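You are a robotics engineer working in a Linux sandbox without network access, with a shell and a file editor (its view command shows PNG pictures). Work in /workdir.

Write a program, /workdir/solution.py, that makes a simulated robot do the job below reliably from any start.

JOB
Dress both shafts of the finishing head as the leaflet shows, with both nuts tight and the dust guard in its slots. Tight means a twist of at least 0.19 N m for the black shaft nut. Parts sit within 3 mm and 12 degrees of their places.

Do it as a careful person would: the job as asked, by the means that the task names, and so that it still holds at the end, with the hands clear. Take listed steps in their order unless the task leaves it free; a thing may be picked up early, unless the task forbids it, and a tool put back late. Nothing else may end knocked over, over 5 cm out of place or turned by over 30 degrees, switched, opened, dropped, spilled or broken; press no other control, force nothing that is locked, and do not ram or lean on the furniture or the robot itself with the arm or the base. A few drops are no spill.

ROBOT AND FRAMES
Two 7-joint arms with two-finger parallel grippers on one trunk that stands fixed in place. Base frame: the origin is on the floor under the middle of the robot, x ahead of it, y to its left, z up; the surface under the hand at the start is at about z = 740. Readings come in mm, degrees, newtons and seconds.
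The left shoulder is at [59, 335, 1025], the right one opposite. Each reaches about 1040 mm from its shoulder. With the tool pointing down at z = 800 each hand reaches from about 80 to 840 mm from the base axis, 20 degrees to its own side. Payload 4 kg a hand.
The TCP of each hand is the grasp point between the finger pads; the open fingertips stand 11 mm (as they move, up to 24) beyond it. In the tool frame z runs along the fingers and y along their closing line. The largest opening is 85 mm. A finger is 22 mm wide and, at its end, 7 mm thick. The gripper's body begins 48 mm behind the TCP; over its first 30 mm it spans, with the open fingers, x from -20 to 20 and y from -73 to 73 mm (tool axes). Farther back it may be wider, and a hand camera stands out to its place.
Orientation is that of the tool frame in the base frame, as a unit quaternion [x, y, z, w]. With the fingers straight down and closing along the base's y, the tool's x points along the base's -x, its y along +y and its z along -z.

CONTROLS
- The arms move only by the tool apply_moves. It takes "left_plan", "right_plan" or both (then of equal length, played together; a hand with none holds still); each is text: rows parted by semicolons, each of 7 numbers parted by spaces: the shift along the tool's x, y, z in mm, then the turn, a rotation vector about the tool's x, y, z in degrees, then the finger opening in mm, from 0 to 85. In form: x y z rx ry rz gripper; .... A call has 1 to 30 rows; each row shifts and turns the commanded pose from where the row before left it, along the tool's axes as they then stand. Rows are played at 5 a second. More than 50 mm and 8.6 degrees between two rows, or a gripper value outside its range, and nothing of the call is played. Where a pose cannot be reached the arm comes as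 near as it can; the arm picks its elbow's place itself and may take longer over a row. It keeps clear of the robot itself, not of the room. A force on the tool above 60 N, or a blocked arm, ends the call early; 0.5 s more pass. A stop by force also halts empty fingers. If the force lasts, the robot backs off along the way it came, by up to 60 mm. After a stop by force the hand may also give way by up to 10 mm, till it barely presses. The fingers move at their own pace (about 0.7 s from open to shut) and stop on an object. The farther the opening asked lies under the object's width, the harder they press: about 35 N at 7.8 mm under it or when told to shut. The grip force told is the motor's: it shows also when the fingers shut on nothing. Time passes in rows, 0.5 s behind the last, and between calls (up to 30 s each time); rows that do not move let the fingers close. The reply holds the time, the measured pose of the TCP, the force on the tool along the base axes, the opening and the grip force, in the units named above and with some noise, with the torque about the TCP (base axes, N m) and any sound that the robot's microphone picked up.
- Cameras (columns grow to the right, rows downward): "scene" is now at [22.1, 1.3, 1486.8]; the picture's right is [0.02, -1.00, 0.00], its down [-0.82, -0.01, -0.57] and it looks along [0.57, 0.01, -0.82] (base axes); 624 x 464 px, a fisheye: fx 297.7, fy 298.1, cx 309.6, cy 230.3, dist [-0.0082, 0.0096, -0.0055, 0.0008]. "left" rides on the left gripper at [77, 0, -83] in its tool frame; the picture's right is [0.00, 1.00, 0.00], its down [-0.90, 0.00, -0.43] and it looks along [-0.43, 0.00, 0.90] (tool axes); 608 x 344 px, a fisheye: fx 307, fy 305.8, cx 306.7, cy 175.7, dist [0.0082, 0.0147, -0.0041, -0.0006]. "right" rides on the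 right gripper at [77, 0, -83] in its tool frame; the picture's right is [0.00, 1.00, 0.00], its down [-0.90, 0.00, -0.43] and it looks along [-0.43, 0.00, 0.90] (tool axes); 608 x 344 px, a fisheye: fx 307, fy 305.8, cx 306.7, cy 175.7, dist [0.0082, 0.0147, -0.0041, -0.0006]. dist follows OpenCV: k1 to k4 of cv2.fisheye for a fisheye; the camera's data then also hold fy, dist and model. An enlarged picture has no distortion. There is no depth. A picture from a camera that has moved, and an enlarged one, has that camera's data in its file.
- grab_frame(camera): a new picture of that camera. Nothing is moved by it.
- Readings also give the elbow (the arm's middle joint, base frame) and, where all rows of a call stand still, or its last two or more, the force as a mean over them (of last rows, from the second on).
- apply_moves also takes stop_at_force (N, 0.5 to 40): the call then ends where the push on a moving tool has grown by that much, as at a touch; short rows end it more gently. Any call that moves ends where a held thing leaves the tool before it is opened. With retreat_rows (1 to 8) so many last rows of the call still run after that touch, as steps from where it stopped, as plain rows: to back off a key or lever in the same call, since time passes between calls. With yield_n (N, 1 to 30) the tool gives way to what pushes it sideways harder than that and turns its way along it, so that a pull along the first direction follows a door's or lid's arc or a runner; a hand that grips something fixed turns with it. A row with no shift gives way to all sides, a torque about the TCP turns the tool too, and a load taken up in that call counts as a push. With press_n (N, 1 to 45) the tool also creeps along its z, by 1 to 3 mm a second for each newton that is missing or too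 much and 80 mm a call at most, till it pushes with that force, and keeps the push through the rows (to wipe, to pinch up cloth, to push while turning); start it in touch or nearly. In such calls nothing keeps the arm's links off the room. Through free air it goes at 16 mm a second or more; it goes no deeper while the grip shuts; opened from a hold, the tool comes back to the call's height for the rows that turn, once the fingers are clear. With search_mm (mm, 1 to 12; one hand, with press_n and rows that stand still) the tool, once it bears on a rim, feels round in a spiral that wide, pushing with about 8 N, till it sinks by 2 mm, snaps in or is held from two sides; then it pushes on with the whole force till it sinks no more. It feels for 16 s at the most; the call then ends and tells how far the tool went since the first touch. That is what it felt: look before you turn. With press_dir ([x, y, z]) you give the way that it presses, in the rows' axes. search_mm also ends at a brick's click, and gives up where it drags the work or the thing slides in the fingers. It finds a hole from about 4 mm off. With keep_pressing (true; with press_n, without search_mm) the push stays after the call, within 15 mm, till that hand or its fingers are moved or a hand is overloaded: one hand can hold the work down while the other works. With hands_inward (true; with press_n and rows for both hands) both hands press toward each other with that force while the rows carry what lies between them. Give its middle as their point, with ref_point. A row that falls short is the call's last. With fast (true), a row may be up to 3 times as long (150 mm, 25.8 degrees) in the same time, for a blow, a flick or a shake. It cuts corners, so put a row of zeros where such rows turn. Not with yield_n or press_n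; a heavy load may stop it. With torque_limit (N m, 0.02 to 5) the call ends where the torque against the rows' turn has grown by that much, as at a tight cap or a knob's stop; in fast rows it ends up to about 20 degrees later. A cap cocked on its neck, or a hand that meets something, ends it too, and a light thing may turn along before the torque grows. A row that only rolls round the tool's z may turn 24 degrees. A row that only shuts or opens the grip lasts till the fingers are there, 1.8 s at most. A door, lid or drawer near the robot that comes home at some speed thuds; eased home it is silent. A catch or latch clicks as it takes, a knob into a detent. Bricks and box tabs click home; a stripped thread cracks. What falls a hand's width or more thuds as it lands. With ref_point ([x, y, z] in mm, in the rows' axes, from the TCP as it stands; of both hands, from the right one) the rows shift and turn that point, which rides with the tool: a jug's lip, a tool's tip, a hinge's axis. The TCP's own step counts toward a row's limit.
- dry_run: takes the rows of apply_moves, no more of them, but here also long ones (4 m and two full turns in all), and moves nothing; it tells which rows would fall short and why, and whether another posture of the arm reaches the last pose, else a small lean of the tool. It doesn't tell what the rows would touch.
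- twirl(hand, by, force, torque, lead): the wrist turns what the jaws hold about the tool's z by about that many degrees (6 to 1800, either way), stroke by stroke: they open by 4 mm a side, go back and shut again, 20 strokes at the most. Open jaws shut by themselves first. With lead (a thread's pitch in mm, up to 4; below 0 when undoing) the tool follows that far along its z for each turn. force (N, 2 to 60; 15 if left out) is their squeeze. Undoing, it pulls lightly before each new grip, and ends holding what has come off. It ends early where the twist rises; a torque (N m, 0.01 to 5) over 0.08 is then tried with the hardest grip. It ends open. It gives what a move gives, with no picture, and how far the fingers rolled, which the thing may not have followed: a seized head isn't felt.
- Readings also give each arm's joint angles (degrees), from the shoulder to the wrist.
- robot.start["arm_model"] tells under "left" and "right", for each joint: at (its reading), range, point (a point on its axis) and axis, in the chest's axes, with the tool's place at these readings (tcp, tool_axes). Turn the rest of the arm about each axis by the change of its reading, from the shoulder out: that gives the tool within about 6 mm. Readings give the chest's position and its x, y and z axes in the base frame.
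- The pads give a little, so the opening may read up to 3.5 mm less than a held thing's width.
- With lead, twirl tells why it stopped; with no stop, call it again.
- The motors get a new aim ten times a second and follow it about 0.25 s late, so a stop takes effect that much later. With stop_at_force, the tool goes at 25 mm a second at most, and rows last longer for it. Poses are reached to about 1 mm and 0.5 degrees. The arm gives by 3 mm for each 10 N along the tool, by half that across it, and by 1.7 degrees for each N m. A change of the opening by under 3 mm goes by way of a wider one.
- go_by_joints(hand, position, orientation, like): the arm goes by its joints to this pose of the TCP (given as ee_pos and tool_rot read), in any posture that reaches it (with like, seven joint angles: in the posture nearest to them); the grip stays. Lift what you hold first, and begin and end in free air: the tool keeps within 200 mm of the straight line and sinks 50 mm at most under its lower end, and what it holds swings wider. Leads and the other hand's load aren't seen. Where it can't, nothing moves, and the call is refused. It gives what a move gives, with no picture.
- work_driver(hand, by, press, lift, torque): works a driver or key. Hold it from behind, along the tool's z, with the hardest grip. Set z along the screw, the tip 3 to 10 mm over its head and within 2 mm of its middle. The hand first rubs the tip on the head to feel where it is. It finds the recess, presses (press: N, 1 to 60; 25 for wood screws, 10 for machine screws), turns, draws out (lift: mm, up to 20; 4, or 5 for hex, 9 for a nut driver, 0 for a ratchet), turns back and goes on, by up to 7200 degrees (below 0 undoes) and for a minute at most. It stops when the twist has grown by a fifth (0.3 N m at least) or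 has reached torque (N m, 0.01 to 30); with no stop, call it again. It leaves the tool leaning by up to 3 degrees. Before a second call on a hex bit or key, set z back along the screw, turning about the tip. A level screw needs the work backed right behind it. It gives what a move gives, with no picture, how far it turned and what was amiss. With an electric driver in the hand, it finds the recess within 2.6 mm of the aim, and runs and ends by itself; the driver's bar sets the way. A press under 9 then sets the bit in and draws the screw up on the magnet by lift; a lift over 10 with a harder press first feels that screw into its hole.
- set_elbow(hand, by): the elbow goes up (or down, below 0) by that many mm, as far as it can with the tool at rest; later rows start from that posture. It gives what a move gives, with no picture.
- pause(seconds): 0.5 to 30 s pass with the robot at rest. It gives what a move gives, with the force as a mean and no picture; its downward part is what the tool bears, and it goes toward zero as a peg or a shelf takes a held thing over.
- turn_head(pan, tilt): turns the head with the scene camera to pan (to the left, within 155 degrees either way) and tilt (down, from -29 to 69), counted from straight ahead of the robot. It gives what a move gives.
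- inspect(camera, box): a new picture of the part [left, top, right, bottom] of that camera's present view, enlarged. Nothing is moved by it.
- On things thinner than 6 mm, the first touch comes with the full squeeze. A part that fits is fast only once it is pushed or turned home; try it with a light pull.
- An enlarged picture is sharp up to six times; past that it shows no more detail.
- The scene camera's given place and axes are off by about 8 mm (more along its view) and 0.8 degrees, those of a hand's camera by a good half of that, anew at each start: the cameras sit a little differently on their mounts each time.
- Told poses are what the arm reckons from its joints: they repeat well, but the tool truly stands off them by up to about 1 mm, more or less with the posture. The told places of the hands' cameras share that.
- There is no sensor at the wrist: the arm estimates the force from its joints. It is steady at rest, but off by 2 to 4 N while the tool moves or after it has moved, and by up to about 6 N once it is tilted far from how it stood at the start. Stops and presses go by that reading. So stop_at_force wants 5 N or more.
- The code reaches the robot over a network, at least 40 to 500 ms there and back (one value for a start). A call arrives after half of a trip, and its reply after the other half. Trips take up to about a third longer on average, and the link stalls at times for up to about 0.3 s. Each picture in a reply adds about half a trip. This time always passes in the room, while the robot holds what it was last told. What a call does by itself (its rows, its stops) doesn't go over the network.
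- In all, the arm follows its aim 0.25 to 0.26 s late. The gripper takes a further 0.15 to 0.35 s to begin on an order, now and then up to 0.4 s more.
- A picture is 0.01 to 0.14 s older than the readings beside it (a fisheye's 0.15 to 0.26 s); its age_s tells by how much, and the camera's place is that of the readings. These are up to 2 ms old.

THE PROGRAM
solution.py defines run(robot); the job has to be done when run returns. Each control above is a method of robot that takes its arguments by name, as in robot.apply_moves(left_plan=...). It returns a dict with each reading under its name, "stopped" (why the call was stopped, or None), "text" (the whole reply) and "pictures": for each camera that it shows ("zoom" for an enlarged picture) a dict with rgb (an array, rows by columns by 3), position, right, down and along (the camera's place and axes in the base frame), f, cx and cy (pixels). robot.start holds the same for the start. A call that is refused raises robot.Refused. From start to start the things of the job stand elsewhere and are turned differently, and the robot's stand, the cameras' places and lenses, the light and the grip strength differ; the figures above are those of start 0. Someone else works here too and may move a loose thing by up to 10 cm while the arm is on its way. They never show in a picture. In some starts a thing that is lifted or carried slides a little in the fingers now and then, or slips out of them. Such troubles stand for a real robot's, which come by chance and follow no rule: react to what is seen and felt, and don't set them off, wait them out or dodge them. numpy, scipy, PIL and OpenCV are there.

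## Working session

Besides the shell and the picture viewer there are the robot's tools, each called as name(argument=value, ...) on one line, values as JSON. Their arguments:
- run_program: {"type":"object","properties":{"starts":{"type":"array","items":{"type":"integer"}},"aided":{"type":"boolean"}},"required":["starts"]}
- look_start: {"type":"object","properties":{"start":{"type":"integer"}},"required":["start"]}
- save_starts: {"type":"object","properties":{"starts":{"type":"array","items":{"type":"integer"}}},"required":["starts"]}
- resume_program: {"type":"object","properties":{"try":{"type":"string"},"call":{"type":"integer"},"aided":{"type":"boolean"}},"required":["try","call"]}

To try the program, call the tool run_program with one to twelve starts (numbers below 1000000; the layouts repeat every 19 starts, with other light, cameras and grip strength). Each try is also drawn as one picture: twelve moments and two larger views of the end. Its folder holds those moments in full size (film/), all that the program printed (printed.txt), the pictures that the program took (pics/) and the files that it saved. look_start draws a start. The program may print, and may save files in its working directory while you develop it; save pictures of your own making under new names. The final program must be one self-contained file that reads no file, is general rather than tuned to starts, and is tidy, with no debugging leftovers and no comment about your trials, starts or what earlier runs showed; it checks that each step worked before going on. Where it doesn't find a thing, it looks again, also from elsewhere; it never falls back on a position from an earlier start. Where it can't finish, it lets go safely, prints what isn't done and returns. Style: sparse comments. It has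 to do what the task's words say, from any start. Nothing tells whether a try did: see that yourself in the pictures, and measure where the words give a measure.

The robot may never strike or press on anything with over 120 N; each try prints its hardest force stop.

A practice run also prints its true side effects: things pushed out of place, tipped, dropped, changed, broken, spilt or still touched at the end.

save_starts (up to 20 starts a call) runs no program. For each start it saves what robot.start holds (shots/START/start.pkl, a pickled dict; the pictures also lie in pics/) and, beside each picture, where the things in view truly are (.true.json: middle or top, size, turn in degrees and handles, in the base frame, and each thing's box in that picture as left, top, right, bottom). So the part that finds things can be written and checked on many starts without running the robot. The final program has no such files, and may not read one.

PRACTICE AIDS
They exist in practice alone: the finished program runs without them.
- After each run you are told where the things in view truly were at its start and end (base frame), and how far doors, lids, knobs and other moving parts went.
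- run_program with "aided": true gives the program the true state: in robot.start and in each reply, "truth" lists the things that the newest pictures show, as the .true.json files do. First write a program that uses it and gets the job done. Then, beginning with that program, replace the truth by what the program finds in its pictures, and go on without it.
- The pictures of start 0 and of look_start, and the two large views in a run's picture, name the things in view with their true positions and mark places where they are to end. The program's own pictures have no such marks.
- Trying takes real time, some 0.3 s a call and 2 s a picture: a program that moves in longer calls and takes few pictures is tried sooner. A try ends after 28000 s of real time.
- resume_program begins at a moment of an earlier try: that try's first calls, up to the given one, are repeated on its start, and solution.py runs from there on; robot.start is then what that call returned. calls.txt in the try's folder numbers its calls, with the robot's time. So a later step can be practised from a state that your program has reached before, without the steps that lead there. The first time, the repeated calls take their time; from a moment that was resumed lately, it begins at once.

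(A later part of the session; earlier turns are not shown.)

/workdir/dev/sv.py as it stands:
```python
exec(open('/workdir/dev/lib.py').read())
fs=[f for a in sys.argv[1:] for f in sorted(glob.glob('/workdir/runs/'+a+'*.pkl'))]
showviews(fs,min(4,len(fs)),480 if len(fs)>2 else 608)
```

```bash
cd /workdir; sed -n '/survey/,$p' runs/019_start2/log.txt | grep -v "dry every" | cut -c1-480 | head -110
```

```text
[67 96s cpu16 p21] survey blue[-189  282    2]0.81 red[ 71 333  16]0.86 brass[-12 335   9]0.81 steel[-192   94   -9]0.69 steel[-91 229   5]0.67 steel[-107  138    5]0.68 green[-152 -167   14]0.82 steel[-99  40   5]0.70 dark[-173  -79   -2]0.73 dark[-179  -18   -6]0.76 orange[ 122 -165    6]0.83 orange[-100  -62    6]0.79 orange[ -26 -202    6]0.80 dark[ 154 -290   13]0.79 cream[-106 -329   15]0.64 orange[  17 -388   -8]0.83
[68 96s cpu16 p21]     dry left hand would fall short: row 1 (row 1: joint 4 at its end (1 is at the shoulder); short by 736.0 mm and 0.0 degrees; no clear posture reaches the last pose from here)
[68 96s cpu16 p21] {'stopped': None, 'text': 'left hand would fall short: row 1 (row 1: joint 4 at its end (1 is at the shoulder); short by 736.0 mm and 0.0 degrees; no clear posture reaches the last pose from here)', 'left hand would fall short': 'row 1 (row 1: joint 4 at its end (1 is at the shoulder); short by 736.0 mm and 0.0 degrees; no clear posture reaches the last pose from here)', 'truth': [{'name': 'steel flange', 'centre': [423.0, 64.0, 744.0], 'size': [48.0, 48.0,
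[69 96s cpu16 p21] {'stopped': None, 'text': 'every row is in reach', 'every row is in reach': '', 'truth': [{'name': 'steel flange', 'centre': [423.0, 64.0, 744.0], 'size': [48.0, 48.0, 9.0], 'yaw': -41.0, 'tilt': 0, 'foot_top_z': [740.0, 749.0]}, {'name': 'red scouring drum', 'centre': [686.0, 303.0, 770.0], 'size': [58.0, 58.0, 32.0], 'yaw': 103.0, 'tilt': 0, 'foot_top_z': [754.0, 786.0]}, {'name': 'orange spacer', 'centre': [515.0, -92.0, 760.0], 'size': [32.0, 32.0, 12.0
[69 96s cpu16 p21] ===== the black shaft nut on the left shaft
[69 96s cpu17 p21] plan black shaft nut left ('left', '', np.float64(3.1), 'lean 0', array([-179.2,  -17.9,   -6. ]), array([  0. ,  68. , 181.3]))
[71 115s cpu17 p21]     apply_moves l  [-158.8  -12.9  122.8] F [ 1.   0.1 -0.1] w 85.2 0.1 j [ 30  43 -24  79  18  62 -82] 
[75 123s cpu21 p22]     apply_moves l  [-185.3  -19.5   65.9] F [-0.8  2.1  0.4] w 85.2 0.1 j [ 25  50 -37  86  34  56 -36] 
[77 124s cpu22 p23] examined black shaft nut left [-179.5  -18.   -13.8] tilt 1.0 yaw 0 0.75
[77 124s cpu23 p23] plan black shaft nut left ('left', '', np.float64(3.2), 'lean 0', array([-179.3,  -18. ,   -5.8]), array([  0. ,  68. , 181.3]))
[79 129s cpu23 p23]     apply_moves l  [-179.   -18.5   74.6] F [-1.1  1.1  1.1] w 45.2 0.1 j [ 28  48 -29  84  25  56 -64] 
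[81 131s cpu23 p23]     apply_moves l  [-179.7  -18.8   40.2] F [ 0.1  1.3 -0.4] w 45.2 0.1 j [ 29  50 -28  85  26  52 -65] 
[82 133s cpu23 p23]     apply_moves l {'stop_at_force': 9} [-179.2  -18.8    9.8] F [1.4 1.  2.2] w 45.2 0.0 j [ 30  53 -26  86  27  48 -66] 
[83 134s cpu23 p23]     apply_moves l  [-179.3  -18.6   10. ] F [1.5 2.6 1.6] w 35.5 35.7 j [ 30  53 -26  86  27  48 -66] 
[84 136s cpu23 p23]     apply_moves l  [-178.8  -18.    39.9] F [ 0.1  1.6 -0.7] w 35.5 35.6 j [ 29  50 -28  85  26  52 -65] 
[85 137s cpu23 p23]     apply_moves l  [-178.6  -18.3   75.8] F [0.4 1.3 0.1] w 35.5 36.1 j [ 28  47 -30  84  25  56 -64] 
[87 141s cpu23 p23]     apply_moves l  [  0.4  68.  226.5] F [-0.8  1.  -0.9] w 35.5 36.4 j [ 16  52 -37  44  29  90 -11] 
[89 142s cpu23 p24] held black shaft nut 0.74 [-0.4  0.  -0.1] [ 1.1  0.3 -0.1]
[90 144s cpu23 p24]     apply_moves l  [ -0.1  68.4 212.5] F [-0.2  1.5 -0.3] w 35.5 35.8 j [ 14  52 -38  48  28  86 -11] 
[91 145s cpu23 p24]     apply_moves l {'stop_at_force': 5} [ -0.1  68.5 204.5] F [-1.   2.4  0.6] w 35.5 35.6 j [ 14  52 -37  49  28  85 -12] stopped in row 4 (left hand): the force on the tool changed by as much as was asked; the commanded pose now lies on the row's line, as far along as the tool got stopped in row 4 (left hand): the force on the tool changed by as much as was asked; the commanded pose now lies on the row's line, as far along as the tool got
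[91 145s cpu23 p24] nut at [ -0.3  68.  180.2] tilt 0.1 yaw -30 tip 181.3
[92 169s cpu23 p24]     twirl l {'by': 360, 'force': 15, 'torque': 0.3, 'lead': 1.5} [ -0.7  69.1 202.6] F [0.7 2.4 0.4] w 53.2 0.0 j [ 11  55 -48  49  37  87 165]  fingers rolled: 360.0 strokes: 3
[92 169s cpu23 p24] {'stopped': None, 'time_s': 168.7, 'fingers rolled': 360.0, 'strokes': 3, 'truth': [{'name': 'steel flange', 'centre': [423.0, 64.0, 744.0], 'size': [48.0, 48.0, 9.0], 'yaw': -41.0, 'tilt': 0, 'foot_top_z': [740.0, 749.0]}, {'name': 'red scouring drum', 'centre': [686.0, 303.0, 770.0], 'size': [58.0, 58.0, 32.0], 'yaw': 103.0, 'tilt': 0, 'foot_top_z': [754.0, 786.0]}, {'name': 'orange spacer', 'centre': [515.0, -92.0, 760.0], 'size': [32.0, 32.0, 12.0], 'y
[93 169s cpu23 p25] seat black shaft nut 0.79 [-0.1  0.4 15.7] 0.8
[94 230s cpu23 p25]     twirl l {'by': 720, 'force': 15, 'torque': 0.3, 'lead': 1.5} [ -0.2  68.6 200.1] F [-0.5  2.4  0.6] w 52.0 0.0 j [ 14  53 -39  48  30  86 158]  fingers rolled: 710.0 strokes: 5
[94 230s cpu23 p25] {'stopped': None, 'time_s': 229.9, 'fingers rolled': 710.0, 'strokes': 5, 'truth': [{'name': 'steel flange', 'centre': [423.0, 64.0, 744.0], 'size': [48.0, 48.0, 9.0], 'yaw': -41.0, 'tilt': 0, 'foot_top_z': [740.0, 749.0]}, {'name': 'red scouring drum', 'centre': [686.0, 303.0, 770.0], 'size': [58.0, 58.0, 32.0], 'yaw': 103.0, 'tilt': 0, 'foot_top_z': [754.0, 786.0]}, {'name': 'orange spacer', 'centre': [515.0, -92.0, 760.0], 'size': [32.0, 32.0, 12.0], 'y
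[95 230s cpu24 p26] seat black shaft nut 0.76 [-0.1  0.2 12.8] 0.4
[96 291s cpu24 p26]     twirl l {'by': 1800, 'force': 15, 'torque': 0.3, 'lead': 1.5} [  0.3  68.2 198.4] F [-0.2  2.3  2.3] w 52.0 0.0 j [ 15  53 -36  47  28  87 159]  fingers rolled: 720.0 strokes: 5
[96 291s cpu24 p26] {'stopped': None, 'time_s': 290.9, 'fingers rolled': 720.0, 'strokes': 5, 'truth': [{'name': 'steel flange', 'centre': [423.0, 64.0, 744.0], 'size': [48.0, 48.0, 9.0], 'yaw': -41.0, 'tilt': 0, 'foot_top_z': [740.0, 749.0]}, {'name': 'red scouring drum', 'centre': [686.0, 303.0, 770.0], 'size': [58.0, 58.0, 32.0], 'yaw': 103.0, 'tilt': 0, 'foot_top_z': [754.0, 786.0]}, {'name': 'orange spacer', 'centre': [515.0, -92.0, 760.0], 'size': [32.0, 32.0, 12.0], 'y
[97 291s cpu24 p27] seat black shaft nut 0.77 [-0.3  0.4 10.3] 0.2
[98 356s cpu24 p27]     twirl l {'by': 1800, 'force': 15, 'torque': 0.3, 'lead': 1.5} [  0.3  68.2 196. ] F [0.2 0.5 0.9] w 52.0 0.0 j [26 49 -3 48  2 83  5] the twist at the wrist rose to the torque asked for fingers rolled: 541.0 strokes: 6 stopped: the twist at the wrist rose to the torque asked for
[98 356s cpu24 p27] {'stopped': 'the twist at the wrist rose to the torque asked for', 'time_s': 355.9, 'fingers rolled': 541.0, 'strokes': 6, 'truth': [{'name': 'steel flange', 'centre': [423.0, 64.0, 744.0], 'size': [48.0, 48.0, 9.0], 'yaw': -41.0, 'tilt': 0, 'foot_top_z': [740.0, 749.0]}, {'name': 'red scouring drum', 'centre': [686.0, 303.0, 770.0], 'size': [58.0, 58.0, 32.0], 'yaw': 103.0, 'tilt': 0, 'foot_top_z': [754.0, 786.0]}, {'name': 'orange spacer', 'centre': [515
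[99 356s cpu24 p28] seat black shaft nut 0.78 [ 0.2 -0.2  7.8] 0.4
[100 369s cpu24 p28]     twirl l {'by': 1800, 'force': 15, 'torque': 0.3, 'lead': 1.5} [  0.2  68.2 196. ] F [-1.1  0.6  1. ] w 52.0 0.0 j [26 49 -4 48  3 83  8] the twist at the wrist rose to the torque asked for fingers rolled: 2.0 strokes: 2 stopped: the twist at the wrist rose to the torque asked for
[100 369s cpu24 p28] {'stopped': 'the twist at the wrist rose to the torque asked for', 'time_s': 368.7, 'fingers rolled': 2.0, 'strokes': 2, 'truth': [{'name': 'steel flange', 'centre': [423.0, 64.0, 744.0], 'size': [48.0, 48.0, 9.0], 'yaw': -41.0, 'tilt': 0, 'foot_top_z': [740.0, 749.0]}, {'name': 'red scouring drum', 'centre': [686.0, 303.0, 770.0], 'size': [58.0, 58.0, 32.0], 'yaw': 103.0, 'tilt': 0, 'foot_top_z': [754.0, 786.0]}, {'name': 'orange spacer', 'centre': [515.
[101 369s cpu24 p29] seat black shaft nut 0.78 [ 0.1 -0.1  7.5] 0.8
[102 370s cpu24 p29]     apply_moves l  [ -0.1  68.4 255.9] F [ 1.2  2.1 -1. ] w 60.5 0.0 j [26 49 -4 38  3 94  8] 
[102 370s cpu24 p29] ===== the black shaft nut on the right shaft
[102 370s cpu26 p29] plan black shaft nut right ('right', 'relay', np.float64(3.3), 'lean 40', array([-173.1,  -78.8,   -2. ]), array([  40., -180.,    1.]))
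[104 374s cpu26 p29]     apply_moves l  [-71.3 106.6 339.5] F [1.  1.9 1. ] w 60.5 0.0 j [25 34 -5 50  2 96  8] 
[105 378s cpu26 p29]     go_by_joints l  [-185.3  750.4  330.5] F [-1.   3.7  1.7] w 60.0 0.0 j [-44  14   4  89  -2  52   4] 
[107 382s cpu26 p29]     apply_moves r  [-151.8  -84.2  118.2] F [-1.4 -1.3  1. ] w 85.2 0.1 j [ 14  33 -22  99  15  51 -46] 
[111 389s cpu29 p30]     apply_moves r  [-179.3  -98.3   63.4] F [-1.  -1.1  0.6] w 85.2 0.1 j [ -4  35 -36 121  37  20  -4] 
[113 390s cpu30 p31] examined black shaft nut right [-169.9  -78.5   -9.3] tilt 23.0 yaw 2 0.71
[113 390s cpu31 p31] plan black shaft nut right ('right', 'relay', np.float64(3.3), 'lean 40', array([-173. ,  -78.6,   -2. ]), array([  40., -180.,    1.]))
[115 395s cpu31 p31]     apply_moves r  [-179.1  -98.6  319.9] F [-1.1 -0.8  1.6] w 45.2 0.1 j [-29  16 -66  94  10  65  18] 
[116 402s cpu31 p31]     go_by_joints r  [-174.   -78.3  320.1] F [-0.1 -1.4 -0.2] w 45.2 0.0 j [ 21  30  -8  64  -3 102 152] 
[117 405s cpu31 p31]     apply_moves r  [-172.7  -78.9   82.1] F [-0.5 -1.1  0.2] w 45.2 0.1 j [ 20  43  -9  88  -1  65 155] 
[119 407s cpu31 p31]     apply_moves r  [-173.6  -78.3   47.3] F [-0.9 -0.9  1.8] w 45.2 0.1 j [ 21  46  -8  89  -2  61 155] 
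[120 409s cpu31 p31]     apply_moves r {'stop_at_force': 9} [-174.   -79.    17.1] F [-1.5 -0.5  0.2] w 45.2 0.1 j [ 21  49  -8  90  -1  57 155] 
[121 411s cpu31 p31]     apply_moves r  [-173.8  -78.9   17.4] F [-1.4 -0.4  0.4] w 35.2 35.3 j [ 21  49  -8  90  -1  57 155] 
[122 413s cpu31 p31]     apply_moves r  [-174.   -78.    47.1] F [-1.  -1.5 -2.2] w 35.2 35.5 j [ 20  46  -8  89  -1  61 155] 
[123 414s cpu31 p31]     apply_moves r  [-174.2  -78.    82.4] F [-1.  -0.1 -0.4] w 35.2 36.0 j [ 21  43  -8  88  -2  65 155] 
[125 421s cpu31 p31]     apply_moves r  [  18.9 -175.8  135.7] F [-0.5 -1.   0.7] w 34.8 35.0 j [ -2  33  -3 109 -76  22 111] 
[126 423s cpu31 p31]     apply_moves r  [  33.9 -184.    75.6] F [-0.4 -0.1  0.8] w 34.8 34.6 j [   5   40    4  112 -114   22  136] 
[128 426s cpu31 p31]     apply_moves r  [  34.  -183.8   40.5] F [-1.3 -1.4  1.2] w 34.8 34.8 j [   9   45    9  113 -122   27  143] 
[129 427s cpu31 p31]     apply_moves r {'stop_at_force': 7} [  34.9 -183.9   28.2] F [-0.2 -0.2  2. ] w 34.8 35.0 j [   9   47   10  113 -124   28  146] stopped in row 4 (right hand): the force on the tool changed by as much as was asked; the commanded pose now lies on the row's line, as far along as the tool got stopped in row 4 (right hand): the force on the tool changed by as much as was asked; the commanded pose now lies on the row's line, as far along as the tool got
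[130 429s cpu31 p31]     apply_moves r  [  33.9 -183.8   28.3] F [0.1 0.1 1.4] w 45.2 0.1 j [   9   47   10  113 -125   28  146] 
[131 430s cpu31 p31]     apply_moves r  [  34.6 -183.5   88.5] F [-1.3  0.   0.5] w 45.2 0.1 j [   4   39    3  112 -110   20  132] 
[131 430s cpu31 p31] plan black shaft nut right ('right', '', np.float64(1.4), 'lean 0', array([  40.5, -180.7,   10.3]), array([  0. , -68. , 189.3]))
[133 433s cpu32 p31]     apply_moves r  [ -17.7 -218.7  110.9] F [-1.6 -0.2  1.5] w 85.2 0.0 j [   8   34   18  125 -118   38  145] 
[137 438s cpu33 p32]     apply_moves r  [  24.5 -194.4   68.1] F [-1.  -0.3  1.6] w 85.2 0.1 j [ 28  46  35  92 -48  44  60] 
[139 439s cpu33 p33] examined black shaft nut right [  40.  -180.2    1.5] tilt 0.0 yaw -0 0.79
[139 439s cpu33 p33] plan black shaft nut right ('right', '', np.float64(1.4), 'lean 0', array([  40. , -180.2,    9.5]), array([  0. , -68. , 189.3]))
[141 443s cpu33 p33]     apply_moves r  [  39.6 -180.7   90.8] F [-0.5 -1.4  0.2] w 45.2 0.0 j [ 33  57  50  67 -42  73   4] 
[143 445s cpu33 p33]     apply_moves r  [  39.9 -180.2   56.3] F [-0.2 -0.9  0.7] w 45.2 0.1 j [ 33  60  48  69 -43  70   5] 
[144 447s cpu33 p33]     apply_moves r {'stop_at_force': 9} [  39.5 -180.7   25.1] F [-1.1 -1.5  0.3] w 45.2 0.0 j [ 33  62  48  70 -46  67   6] 
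[145 448s cpu33 p33]     apply_moves r  [  39.6 -180.6   25.4] F [-1.2 -1.1  0.5] w 35.5 37.3 j [ 33  62  48  70 -46  67   6] 
[146 450s cpu33 p33]     apply_moves r  [  40.  -180.2   55.4] F [-1.3 -1.2 -1.6] w 35.5 37.3 j [ 33  60  49  69 -44  70   5] 
[147 451s cpu33 p33]     apply_moves r  [  39.9 -179.8   91.2] F [-1.7 -0.9 -1. ] w 35.5 37.4 j [ 33  57  49  67 -42  73   4] 
[149 455s cpu33 p33]     apply_moves r  [ -0.1 -68.1 235.4] F [-1.2 -1.   0.6] w 35.5 37.7 j [ 41  48  48  54 -33  90  15] 
[151 456s cpu33 p34] held black shaft nut 0.71 [ 0.5  0.4 -0.2] [ 0.2  0.7 -0.3]
[152 458s cpu33 p34]     apply_moves r  [ -0.8 -68.3 221.2] F [-1.4  0.2  0.1] w 35.5 37.1 j [ 42  48  48  57 -33  87  16] 
[153 460s cpu33 p34]     apply_moves r {'stop_at_force': 5} [ -0.7 -67.9 206.8] F [-1.   0.1  0.2] w 35.5 37.6 j [ 42  48  47  59 -33  84  16] stopped in row 4 (right hand): the force on the tool changed by as much as was asked; the commanded pose now lies on the row's line, as far along as the tool got stopped in row 4 (right hand): the force on the tool changed by as much as was asked; the commanded pose now lies on the row's line, as far along as the tool got
[153 460s cpu33 p34] nut at [ -0.  -67.6 182.3] tilt 0.2 yaw 29 tip 189.3
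[154 483s cpu33 p34]     twirl r {'by': 360, 'force': 15, 'torque': 0.3, 'lead': 1.5} [ -0.6 -68.  204.8] F [-0.3  0.1  0.3] w 53.5 0.1 j [  43   49   50   58  -35   85 -163]  fingers rolled: 360.0 strokes: 3
[154 483s cpu33 p34] {'stopped': None, 'time_s': 483.0, 'fingers rolled': 360.0, 'strokes': 3, 'truth': [{'name': 'steel flange', 'centre': [423.0, 64.0, 744.0], 'size': [48.0, 48.0, 9.0], 'yaw': -41.0, 'tilt': 0, 'foot_top_z': [740.0, 749.0]}, {'name': 'red scouring drum', 'centre': [686.0, 303.0, 770.0], 'size': [58.0, 58.0, 32.0], 'yaw': 103.0, 'tilt': 0, 'foot_top_z': [754.0, 786.0]}, {'name': 'orange spacer', 'centre': [515.0, -92.0, 760.0], 'size': [32.0, 32.0, 12.0], '
[155 483s cpu33 p35] seat black shaft nut 0.78 [ 0.1 -0.1 14.2] 1.4
[156 546s cpu34 p35]     twirl r {'by': 720, 'force': 15, 'torque': 0.3, 'lead': 1.5} [ -0.8 -68.1 201.9] F [-0.1 -2.  -0.2] w 53.2 0.0 j [  38   46   37   59  -26   82 -168]  fingers rolled: 720.0 strokes: 5
[156 546s cpu34 p35] {'stopped': None, 'time_s': 545.7, 'fingers rolled': 720.0, 'strokes': 5, 'truth': [{'name': 'steel flange', 'centre': [423.0, 64.0, 744.0], 'size': [48.0, 48.0, 9.0], 'yaw': -41.0, 'tilt': 0, 'foot_top_z': [740.0, 749.0]}, {'name': 'red scouring drum', 'centre': [686.0, 303.0, 770.0], 'size': [58.0, 58.0, 32.0], 'yaw': 103.0, 'tilt': 0, 'foot_top_z': [754.0, 786.0]}, {'name': 'orange spacer', 'centre': [515.0, -92.0, 760.0], 'size': [32.0, 32.0, 12.0], '
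[157 546s cpu34 p36] seat black shaft nut 0.76 [-0.   0.1 11.3] 1.3
[158 608s cpu34 p36]     twirl r {'by': 1800, 'force': 15, 'torque': 0.3, 'lead': 1.5} [ -0.5 -68.2 198.9] F [-0.3 -1.   0.6] w 52.8 0.0 j [  37   46   33   58  -23   82 -159]  fingers rolled: 710.0 strokes: 5
[158 608s cpu34 p36] {'stopped': None, 'time_s': 607.9, 'fingers rolled': 710.0, 'strokes': 5, 'truth': [{'name': 'steel flange', 'centre': [423.0, 64.0, 744.0], 'size': [48.0, 48.0, 9.0], 'yaw': -41.0, 'tilt': 0, 'foot_top_z': [740.0, 749.0]}, {'name': 'red scouring drum', 'centre': [686.0, 303.0, 770.0], 'size': [58.0, 58.0, 32.0], 'yaw': 103.0, 'tilt': 0, 'foot_top_z': [754.0, 786.0]}, {'name': 'orange spacer', 'centre': [515.0, -92.0, 760.0], 'size': [32.0, 32.0, 12.0], '
[159 608s cpu34 p37] seat black shaft nut 0.73 [-0.3 -0.1  8.5] 0.9
[160 650s cpu34 p37]     twirl r {'by': 1800, 'force': 15, 'torque': 0.3, 'lead': 1.5} [ -0.2 -68.5 197.5] F [-0.6 -1.1  1.1] w 52.0 0.0 j [  31   45   19   57  -14   80 -104] the twist at the wrist rose to the torque asked for fingers rolled: 321.0 strokes: 4 stopped: the twist at the wrist rose to the torque asked for
[160 650s cpu34 p37] {'stopped': 'the twist at the wrist rose to the torque asked for', 'time_s': 649.8, 'fingers rolled': 321.0, 'strokes': 4, 'truth': [{'name': 'steel flange', 'centre': [423.0, 64.0, 744.0], 'size': [48.0, 48.0, 9.0], 'yaw': -41.0, 'tilt': 0, 'foot_top_z': [740.0, 749.0]}, {'name': 'red scouring drum', 'centre': [686.0, 303.0, 770.0], 'size': [58.0, 58.0, 32.0], 'yaw': 103.0, 'tilt': 0, 'foot_top_z': [754.0, 786.0]}, {'name': 'orange spacer', 'centre': [51
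[161 650s cpu34 p38] seat black shaft nut 0.80 [-0.2 -0.5  7.6] 1.1
[162 663s cpu34 p38]     twirl r {'by': 1800, 'force': 15, 'torque': 0.3, 'lead': 1.5} [ -0.3 -68.5 197.6] F [-0.1 -1.3  1. ] w 52.0 0.0 j [  31   45   20   57  -14   80 -105] the twist at the wrist rose to the torque asked for fingers rolled: 1.0 strokes: 2 stopped: the twist at the wrist rose to the torque asked for
[162 663s cpu34 p38] {'stopped': 'the twist at the wrist rose to the torque asked for', 'time_s': 662.9, 'fingers rolled': 1.0, 'strokes': 2, 'truth': [{'name': 'steel flange', 'centre': [423.0, 64.0, 744.0], 'size': [48.0, 48.0, 9.0], 'yaw': -41.0, 'tilt': 0, 'foot_top_z': [740.0, 749.0]}, {'name': 'red scouring drum', 'centre': [686.0, 303.0, 770.0], 'size': [58.0, 58.0, 32.0], 'yaw': 103.0, 'tilt': 0, 'foot_top_z': [754.0, 786.0]}, {'name': 'orange spacer', 'centre': [515.
[163 663s cpu34 p39] seat black shaft nut 0.80 [-0.3 -0.5  7.6] 0.9
[164 665s cpu34 p39]     apply_moves r  [ -0.4 -68.7 257.5] F [-0.4 -0.9 -0.5] w 60.0 0.0 j [  30   44   20   49  -13   90 -106] 
[164 665s cpu34 p39] ===== the dust guard in its slots
[166 666s cpu34 p39]     apply_moves r  [ -1.  -69.  319.9] F [-1.1 -1.2 -0.2] w 60.0 0.0 j [  29   44   20   36  -14  102 -107] 
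[167 672s cpu34 p39]     go_by_joints r  [-186.4 -690.1  330.1] F [ 0.3 -1.1  0.8] w 60.0 0.1 j [-45  14   3  89  -2  52   4] 
[168 672s cpu35 p40] guard [106.7  -0.3  -0.2] [0.1 0.5 0.1] guess [106.7  -0.2  -0.5] 0.85
[170 680s cpu35 p40]     apply_moves r  [108.   15.8 148.1] F [-0.2 -0.6  0.8] w 28.0 0.0 j [ 12  67 -30  26   9  82  67] 
[172 683s cpu35 p40]     apply_moves r {'stop_at_force': 7} [106.9  16.8 108.3] F [-1.6 -0.5  1.7] w 28.0 0.1 j [ 11  68 -30  31  10  76  67] 
[173 684s cpu35 p40]     apply_moves r  [106.9  16.9 108.6] F [-1.6 -0.8  2. ] w 4.8 36.2 j [ 11  68 -30  31  10  76  67] 
[174 686s cpu35 p40]     apply_moves r  [107.2  16.7 129.3] F [ 0.  -1.3 -0.5] w 4.8 36.7 j [ 12  68 -30  29   9  79  67] 
[175 688s cpu35 p40]     apply_moves r  [ 59.9  16.5 147.6] F [-0.5 -1.5  0. ] w 4.8 36.2 j [  8  59 -33  48  11  70  63] 
[177 689s cpu36 p41] guard [59.5 -0.8 38.8] [-0.   0.2 -0.2] guess [59.5 -0.4 37.9] 0.88
[178 690s cpu36 p41]     apply_moves r  [ 59.2  16.8 142.5] F [-0.6 -1.   1. ] w 4.8 36.8 j [  8  59 -33  48  11  69  63] 
[179 692s cpu36 p41]     apply_moves r {'stop_at_force': 6} [ 59.5  17.4 136.5] F [-0.4 -0.7  2.5] w 4.8 36.7 j [  8  59 -33  49  11  68  63] stopped in row 4 (right hand): the force on the tool changed by as much as was asked; the commanded pose now lies on the row's line, as far along as the tool got stopped in row 4 (right hand): the force on the tool changed by as much as was asked; the commanded pose now lies on the row's line, as far along as the tool got
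[180 702s cpu36 p41]     apply_moves r {'press_n': 8, 'press_dir': [-0.3415, -0.0012, 0.9399], 'search_mm': 3} [ 58.1  16.9 118.4] F [-0.8  0.4  1.4] w 4.8 36.8 j [  6  60 -33  53  10  63  64] stopped in row 2 (right hand): it sank and bears again, or is held from two sides; the commanded pose is now the measured one the right tool went since the first touch: [-1.5, -0.8, -18.3] stopped in row 2 (right hand): it sank and bears again, or is held from two sides; the commanded p
[181 703s cpu36 p41]     apply_moves r  [ 58.1  16.8 118.3] F [-0.4 -0.4  0.5] w 14.0 0.0 j [  6  60 -33  53  10  63  64] 
[182 704s cpu36 p41]     apply_moves r  [ 57.8  17.3 158.6] F [ 0.  -0.9  1. ] w 14.0 0.1 j [  7  57 -34  49  10  68  63] 
[184 707s cpu36 p41]     apply_moves r  [-12.4 -21.  340.2] F [-0.1 -0.3  0.9] w 14.0 0.1 j [  3  40 -36  49   5  85  60] 
[185 710s cpu36 p41]     go_by_joints r  [-186.6 -690.2  329.8] F [ 0.4 -0.4 -0.1] w 14.0 0.1 j [-46  14   2  89  -2  52   4] 
[186 710s cpu36 p42] guard [59.  -4.2  9.7] [ 0.1  0.4 -0. ] guess [59.  0.  9.] 0.95
[188 717s cpu36 p42]     apply_moves l  [ 59.3  -3.8 158.2] F [0.1 1.9 1. ] w 28.0 0.0 j [ 13  61 -34  40  12  74  59] 
```

```bash
cd /workdir; sed -i 's/stopped in row \([0-9]*\) ([a-z]* hand): the force on the tool changed.*/STOP row \1/' runs/019_start*/log.txt; sed -n '/^\[186/,$p' runs/019_start2/log.txt | grep -v "dry every\|'truth'\|go_by" | grep "guard\|stop_at\|press" | cut -c1-330; echo; sed -n '/survey/,$p' runs/019_start7/log.txt | grep -v "dry \|'truth'\|go_by" | grep "guard\|stop_at\|press\|twirl\|nut" | cut -c1-330
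```

```text
[186 710s cpu36 p42] guard [59.  -4.2  9.7] [ 0.1  0.4 -0. ] guess [59.  0.  9.] 0.95
[190 720s cpu36 p42]     apply_moves l {'stop_at_force': 7} [ 59.4  -3.5 119. ] F [-1.4  1.   2.3] w 28.0 0.0 j [ 13  63 -33  44  12  68  60] 
[195 725s cpu37 p43] guard [59.3 -0.2 25.5] [-2.1  0.1  0.1] guess [59.3 -1.  38. ] 0.48
[197 728s cpu37 p43]     apply_moves l {'stop_at_force': 6} [ 59.7  -4.6 136.7] F [-1.1  1.6  0.1] w 4.8 36.4 j [ 14  62 -32  41  13  72  59] STOP row 6
[198 746s cpu37 p43]     apply_moves l {'press_n': 8, 'press_dir': [-0.3143, -0.0003, 0.9493], 'search_mm': 3} [ 59.5  -4.3 136.1] F [-2.  -4.   7.3] w 5.2 36.8 j [ 14  62 -32  41  12  72  60]  the left tool went since the first touch: [0.0, 0.2, -0.9]
[201 748s cpu37 p44] guard [59.6  0.3 27.9] [-2.   0.3  0.7] guess [59.6  4.5 31.8] 0.85
[203 751s cpu37 p44]     apply_moves l {'stop_at_force': 6} [ 60.   -5.2 153.9] F [-1.6  1.7  0.9] w 4.8 36.5 j [ 17  62 -30  36  13  78  58] STOP row 4
[204 768s cpu37 p44]     apply_moves l {'press_n': 8, 'press_dir': [-0.2758, 0.001, 0.9612], 'search_mm': 3} [ 58.4  -6.2 135.3] F [-0.7  1.5  1.2] w 4.8 37.1 j [ 17  63 -29  38  13  75  58] stopped in row 2 (left hand): it sank and bears again, or is held from two sides; the commanded pose is now the measured one the left tool 
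[210 776s cpu38 p45] guard [59.  -4.2  9.4] [ 0.2  0.5 -0.1] guess [59.  0.  9.] 0.96
[214 786s cpu38 p45]     apply_moves l {'stop_at_force': 7} [ 58.8  -3.4 117.4] F [-1.6  1.7  1.1] w 28.0 0.2 j [ 13  63 -33  44  12  68  60] 
[219 792s cpu38 p46] guard [58.3  4.3 38.5] [-0.2  0.3 -0.2] guess [58.3 -0.1 37.4] 0.92
[221 794s cpu38 p46]     apply_moves l {'stop_at_force': 6} [ 58.9  -4.8 136.5] F [-1.6  1.4  1.3] w 4.8 36.1 j [ 13  62 -32  42  11  70  60] STOP row 4
[222 801s cpu38 p46]     apply_moves l {'press_n': 8, 'press_dir': [-0.3414, 0.002, 0.9399], 'search_mm': 3} [ 58.6  -5.3 118.2] F [-2.3  0.1  1.9] w 4.8 37.0 j [ 13  62 -32  45  11  67  60] stopped in row 2 (left hand): it sank and bears again, or is held from two sides; the commanded pose is now the measured one the left tool 
[228 809s cpu39 p47] guard [59.  -4.3  9.5] [-0.2  0.6 -0. ] guess [59.  0.  9.] 0.95
[232 819s cpu39 p47]     apply_moves l {'stop_at_force': 7} [ 59.7  -4.3 118. ] F [-0.7  1.8  1.6] w 28.0 0.0 j [ 13  63 -33  44  12  68  60] 
[237 824s cpu39 p48] guard [58.8  4.  38.7] [-0.1  0.2 -0. ] guess [58.8 -0.4 37.9] 0.92
[239 828s cpu39 p48]     apply_moves l {'stop_at_force': 6} [ 59.3  -4.1 118.9] F [-0.4  1.6  1.6] w 4.8 36.3 j [ 12  63 -33  44  12  68  60] STOP row 6
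[245 836s cpu40 p49] guard [59.  -4.3  9.7] [-0.   0.7 -0.1] guess [59.  0.  9.] 0.96
[249 846s cpu40 p49]     apply_moves l {'stop_at_force': 7} [ 59.2  -4.9 119.2] F [-0.5  1.9  0.9] w 28.0 0.0 j [ 13  63 -33  44  13  68  60] 
[254 851s cpu41 p50] guard [59.7  4.7 38.8] [-0.1 -0.  -0.1] guess [59.7  0.3 38.7] 0.88
[256 855s cpu41 p50]     apply_moves l {'stop_at_force': 6} [ 59.   -5.6 119.2] F [0.  1.6 3.7] w 4.8 36.2 j [ 13  63 -33  44  12  68  60] STOP row 6
[262 864s cpu41 p51] guard [59.  -4.2  9.8] [-0.   0.6 -0.1] guess [59.  0.  9.] 0.96
[266 875s cpu41 p51]     apply_moves l {'stop_at_force': 7} [ 58.9  -4.3 118.3] F [-0.9  0.4  0.3] w 28.0 0.1 j [ 13  63 -33  43  12  69  60] 
[271 880s cpu42 p52] guard [58.9  2.6 38.7] [-0.1 -0.1 -0.1] guess [58.9  0.9 37.6] 0.9
[273 884s cpu42 p52]     apply_moves l {'stop_at_force': 6} [ 58.7  -2.4 118.7] F [-1.8  0.3  1.2] w 4.8 36.4 j [ 12  62 -33  45  12  68  60] STOP row 6
[279 894s cpu42 p53] guard [59.  -0.   9.4] [ 0.1  0.6 -0. ] guess [59.  0.  9.] 0.96

[71 106s cpu16 p21] ===== the black shaft nut on the left shaft
[71 106s cpu16 p21] plan black shaft nut left ('left', '', np.float64(1.2), 'lean 0', array([ 19.1, 223.3,   8. ]), array([  0. ,  68. , 181.3]))
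[79 130s cpu17 p23] examined black shaft nut left [ 19.4 222.9   0. ] tilt 0.0 yaw 0 0.77
[79 130s cpu17 p23] plan black shaft nut left ('left', '', np.float64(1.2), 'lean 0', array([ 19.4, 222.9,   8. ]), array([  0. ,  68. , 181.3]))
[84 137s cpu17 p23]     apply_moves l {'stop_at_force': 9} [ 18.7 222.8  23.2] F [ 0.2 -0.1  1.1] w 45.2 0.1 j [ -1  52 -28  85  29  50 -16] 
[91 147s cpu18 p24] held black shaft nut 0.73 [-1.3  0.6 -0.4] [ 0.3  2.  -0.1]
[93 151s cpu18 p24]     apply_moves l {'stop_at_force': 5} [  0.7  66.6 204.4] F [-0.9  1.2  2.3] w 34.9 21.2 j [ 14  45 -35  63  25  78 -16] STOP row 4
[93 151s cpu18 p24] nut at [  0.2  67.2 179.8] tilt 0.4 yaw -10 tip 181.3
[94 174s cpu18 p24]     twirl l {'by': 360, 'force': 15, 'torque': 0.3, 'lead': 1.5} [  1.1  66.4 202.2] F [-0.7  3.2  2.6] w 9.7 23.8 j [ 17  43 -28  64  20  75  -3] the grip shut on nothing heard: thud fingers rolled: 190.0 strokes: 2 stopped: the grip shut on nothing
[95 174s cpu18 p25] seat black shaft nut 0.40 [0.1 0.1 4.9] 2.4
[96 226s cpu18 p25]     twirl l {'by': 720, 'force': 15, 'torque': 0.3, 'lead': 1.5} [ -1.   68.  205.5] F [-2.   1.9  0.3] w 16.8 0.0 j [  35   40   10   66   -6   73 -103] it turns too hard, or the strokes slip, at about 0.14 N m fingers rolled: 284.0 strokes: 6 stopped: it turns too hard, or the strokes slip, at about 0.14 N 
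[97 226s cpu18 p26] seat black shaft nut 0.35 [-0.1 -0.   5. ] 2.0
[98 229s cpu18 p26]     twirl l {'by': 1800, 'force': 15, 'torque': 0.3, 'lead': 1.5} [ -1.   68.  205.5] F [-1.6  2.1  1.3] w 0.0 19.7 j [  35   40   10   66   -6   73 -103] the jaws are shut, and hold nothing fingers rolled: 0.0 strokes: 0 stopped: the jaws are shut, and hold nothing
[99 229s cpu18 p27] seat black shaft nut 0.18 [ 0.   0.  13.6] 0.6
[100 231s cpu18 p27]     twirl l {'by': 1800, 'force': 15, 'torque': 0.3, 'lead': 1.5} [ -1.   68.  205.5] F [-2.   2.4  1.5] w 0.0 19.3 j [  35   40   10   66   -6   73 -103] the jaws are shut, and hold nothing fingers rolled: 0.0 strokes: 0 stopped: the jaws are shut, and hold nothing
[101 231s cpu19 p28] seat black shaft nut 0.18 [ 0.   0.  14.5] 0.5
[102 234s cpu19 p28]     twirl l {'by': 1800, 'force': 15, 'torque': 0.3, 'lead': 1.5} [ -1.   68.  205.5] F [-2.   2.4  2.5] w 0.0 19.3 j [  35   40   10   66   -6   73 -103] the jaws are shut, and hold nothing fingers rolled: 0.0 strokes: 0 stopped: the jaws are shut, and hold nothing
[103 234s cpu19 p29] seat black shaft nut 0.17 [-0.  -0.  13.8] 0.3
[104 236s cpu19 p29] ===== the black shaft nut on the right shaft
[104 236s cpu19 p29] plan black shaft nut right ('right', '', np.float64(1.3), 'lean 0', array([-151.8,  -37. ,    8. ]), array([  0. , -68. , 189.3]))
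[115 258s cpu24 p31] examined black shaft nut right [-151.9  -36.8    0.1] tilt 0.4 yaw 0 0.75
[115 258s cpu24 p31] plan black shaft nut right ('right', '', np.float64(1.3), 'lean 0', array([-151.8,  -36.7,    8.1]), array([  0. , -68. , 189.3]))
[120 265s cpu24 p31]     apply_moves r {'stop_at_force': 9} [-151.9  -36.7   23.9] F [ 0.3  0.  -0.3] w 45.2 0.1 j [ 16  44 -31 106  35  40 -27] 
[127 274s cpu24 p32] held black shaft nut 0.70 [-0.8 -0.9  0. ] [-1.3  0.9  0.2]
[129 278s cpu24 p32]     apply_moves r {'stop_at_force': 5} [ -0.1 -67.6 206. ] F [-0.7  0.1  0.4] w 35.1 22.3 j [  6  41 -37  70  24  75 -11] 
[129 278s cpu24 p32] nut at [ -0.6 -68.1 181.8] tilt 0.3 yaw -10 tip 189.3
[130 316s cpu24 p32]     twirl r {'by': 360, 'force': 15, 'torque': 0.3, 'lead': 1.5} [ -0.1 -67.1 205. ] F [-0.2 -0.6  1.4] w 34.9 23.4 j [  58   70  107   72  -76  111 -176] the arm has no room for the strokes fingers rolled: 203.0 strokes: 7 stopped: the arm has no room for the strokes
[131 316s cpu24 p33] seat black shaft nut 0.73 [ 0.3  0.8 15.9] 1.6
[132 353s cpu24 p33]     twirl r {'by': 720, 'force': 15, 'torque': 0.3, 'lead': 1.5} [ -0.8 -58.1 197.2] F [-0.2 -1.7  0.1] w 0.0 13.9 j [ 60  64  94  73 -67 101 -51] the grip shut on nothing fingers rolled: 17.0 strokes: 3 stopped: the grip shut on nothing
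[133 353s cpu24 p34] seat black shaft nut 0.17 [ 0.   0.  14.9] 0.2
[134 356s cpu24 p34]     twirl r {'by': 1800, 'force': 15, 'torque': 0.3, 'lead': 1.5} [ -0.8 -58.1 197.2] F [ 0.  -1.4  0.2] w 0.0 17.1 j [ 60  64  94  73 -67 101 -51] the grip shut on nothing fingers rolled: 0.0 strokes: 0 stopped: the grip shut on nothing
[135 356s cpu25 p35] seat black shaft nut 0.16 [ 0.   0.  14.8] 0.1
[136 358s cpu25 p35]     twirl r {'by': 1800, 'force': 15, 'torque': 0.3, 'lead': 1.5} [ -0.8 -58.1 197.2] F [ 0.1 -1.4  0.3] w 0.0 17.3 j [ 60  64  94  73 -67 101 -51] the jaws are shut, and hold nothing fingers rolled: 0.0 strokes: 0 stopped: the jaws are shut, and hold nothing
[137 358s cpu25 p36] seat black shaft nut 0.17 [-0.  -0.  14.9] 0.2
[138 361s cpu25 p36]     twirl r {'by': 1800, 'force': 15, 'torque': 0.3, 'lead': 1.5} [ -0.8 -58.1 197.2] F [ 0.2 -1.7  0.5] w 0.0 15.1 j [ 60  64  94  73 -67 101 -51] the jaws are shut, and hold nothing fingers rolled: 0.0 strokes: 0 stopped: the jaws are shut, and hold nothing
[139 361s cpu25 p37] seat black shaft nut 0.17 [ 0.  -0.  14.9] 0.2
[140 363s cpu25 p37] ===== the dust guard in its slots
[144 370s cpu25 p38] guard [106.4  -0.2  -1. ] [0.2 6.5 0.3] guess [106.5  -0.2  -0.6] 0.91
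[148 380s cpu26 p38]     apply_moves r {'stop_at_force': 7} [106.3  -0.9 106.9] F [-0.1 -0.1  0.2] w 28.0 0.1 j [ 12  61 -31  47  19  72  58] 
[153 386s cpu26 p39] guard [58.9 -0.8 39.4] [ 0.  -0.  -0.1] guess [58.9 -0.5 37.9] 0.8
[155 389s cpu26 p39]     apply_moves r {'stop_at_force': 6} [ 59.4   1.  135.4] F [-0.6 -0.8  2.9] w 4.8 22.0 j [ 10  54 -33  59  19  68  53] STOP row 4
[156 395s cpu26 p39]     apply_moves r {'press_n': 8, 'press_dir': [-0.1703, -0.0004, 0.9854], 'search_mm': 3} [ 60.5   4.7 116.9] F [0.2 0.7 0.9] w 4.8 22.4 j [ 10  55 -33  60  19  65  53] stopped in row 2 (right hand): it sank and bears again, or is held from two sides; the commanded pose is now the measured one the right tool
[162 403s cpu26 p40] guard [59.   0.  10.6] [ 0.   0.8 -0. ] guess [59.  0.  9.] 0.95
```

View /workdir/runs/019_start7/film.png

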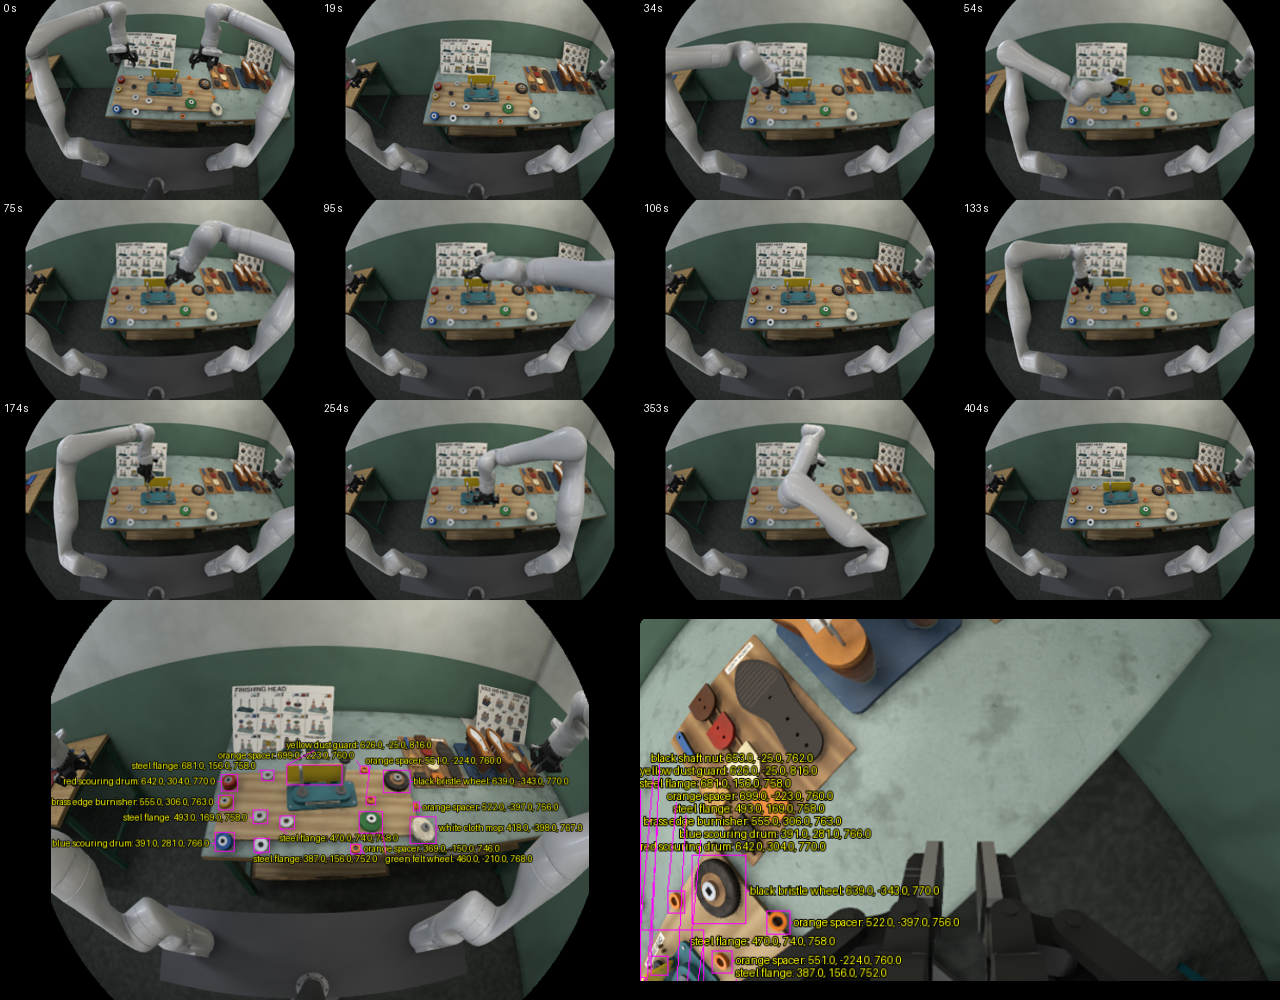

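```bash
cd /workdir; ls runs/019_start7/ runs/019_start7/pics | head -80; grep -o "{'name': 'black shaft nut'[^}]*}" runs/019_start2/log.txt | tail -4;  grep -o "{'name': 'yellow dust guard'[^}]*}" runs/019_start2/log.txt | tail -1; python3 dev/sv.py 019_start7/v038 019_start7/v039 019_start7/v040 019_start2/v042
```

```text
runs/019_start7/:
calls.txt
ck0071.pkl
ck0104.pkl
ck0140.pkl
film
film.png
log.txt
pics
printed.txt
solution.py
v006_guard.pkl
v023_ex0.pkl
v023_ex1.pkl
v024_held.pkl
v025_seat.pkl
v026_seat.pkl
v027_seat.pkl
v028_seat.pkl
v029_seat.pkl
v031_ex0.pkl
v031_ex1.pkl
v032_held.pkl
v033_seat.pkl
v034_seat.pkl
v035_seat.pkl
v036_seat.pkl
v037_seat.pkl
v038_guard.pkl
v039_guard.pkl
v040_guard.pkl

runs/019_start7/pics:
000_left.json
000_left.png
000_right.json
000_right.png
000_scene.json
000_scene.png
008_scene.json
008_scene.png
010_scene.json
010_scene.png
011_zoom.json
011_zoom.png
012_zoom.json
012_zoom.png
013_zoom.json
013_zoom.png
014_zoom.json
014_zoom.png
015_zoom.json
015_zoom.png
020_zoom.json
020_zoom.png
025_zoom.json
025_zoom.png
032_zoom.json
032_zoom.png
037_zoom.json
037_zoom.png
042_zoom.json
042_zoom.png
051_zoom.json
051_zoom.png
055_zoom.json
055_zoom.png
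063_zoom.json
063_zoom.png
068_zoom.json
068_zoom.png
075_zoom.json
075_zoom.png
080_scene.json
080_scene.png
081_zoom.json
081_zoom.png
082_zoom.json
082_zoom.png
083_zoom.json
{'name': 'black shaft nut', 'centre': [615.0, -98.0, 939.0], 'size': [36.0, 36.0, 16.0], 'yaw': 131.0, 'tilt': 0, 'foot_top_z': [931.0, 947.0]}
{'name': 'black shaft nut', 'centre': [615.0, -98.0, 936.0], 'size': [36.0, 36.0, 16.0], 'yaw': 136.0, 'tilt': 0, 'foot_top_z': [928.0, 944.0]}
{'name': 'black shaft nut', 'centre': [615.0, -98.0, 935.0], 'size': [36.0, 36.0, 16.0], 'yaw': 137.0, 'tilt': 0, 'foot_top_z': [927.0, 943.0]}
{'name': 'black shaft nut', 'centre': [615.0, -98.0, 935.0], 'size': [36.0, 36.0, 16.0], 'yaw': 136.0, 'tilt': 0, 'foot_top_z': [927.0, 943.0]}
{'name': 'yellow dust guard', 'centre': [722.0, -30.0, 806.0], 'size': [200.0, 5.0, 105.0], 'yaw': -90.0, 'tilt': 0, 'foot_top_z': [754.0, 859.0]}
```

View /tmp/a.png

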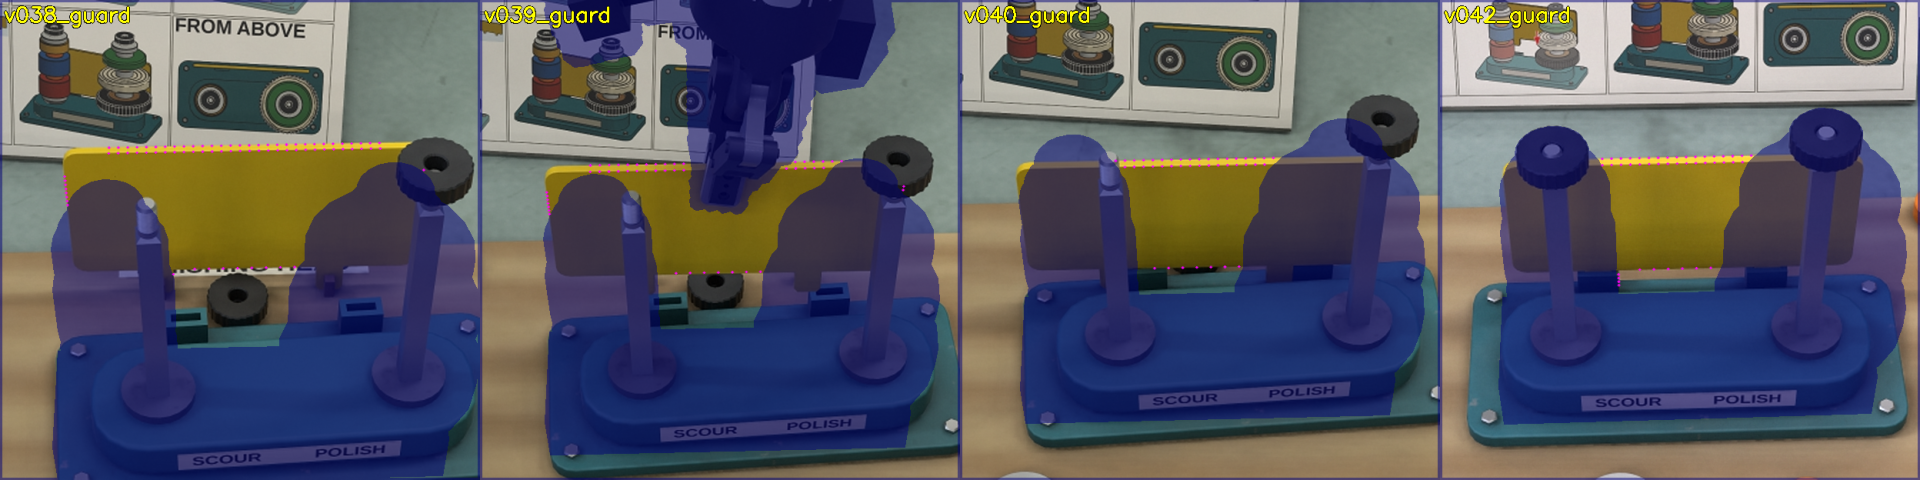

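```bash
cd /workdir; python3 dev/sv.py 019_start7/v024 019_start7/v032 019_start2/v024 019_start2/v034 019_start7/v025 019_start7/v033 019_start2/v025 019_start2/v039
```

```text
(no output)
```

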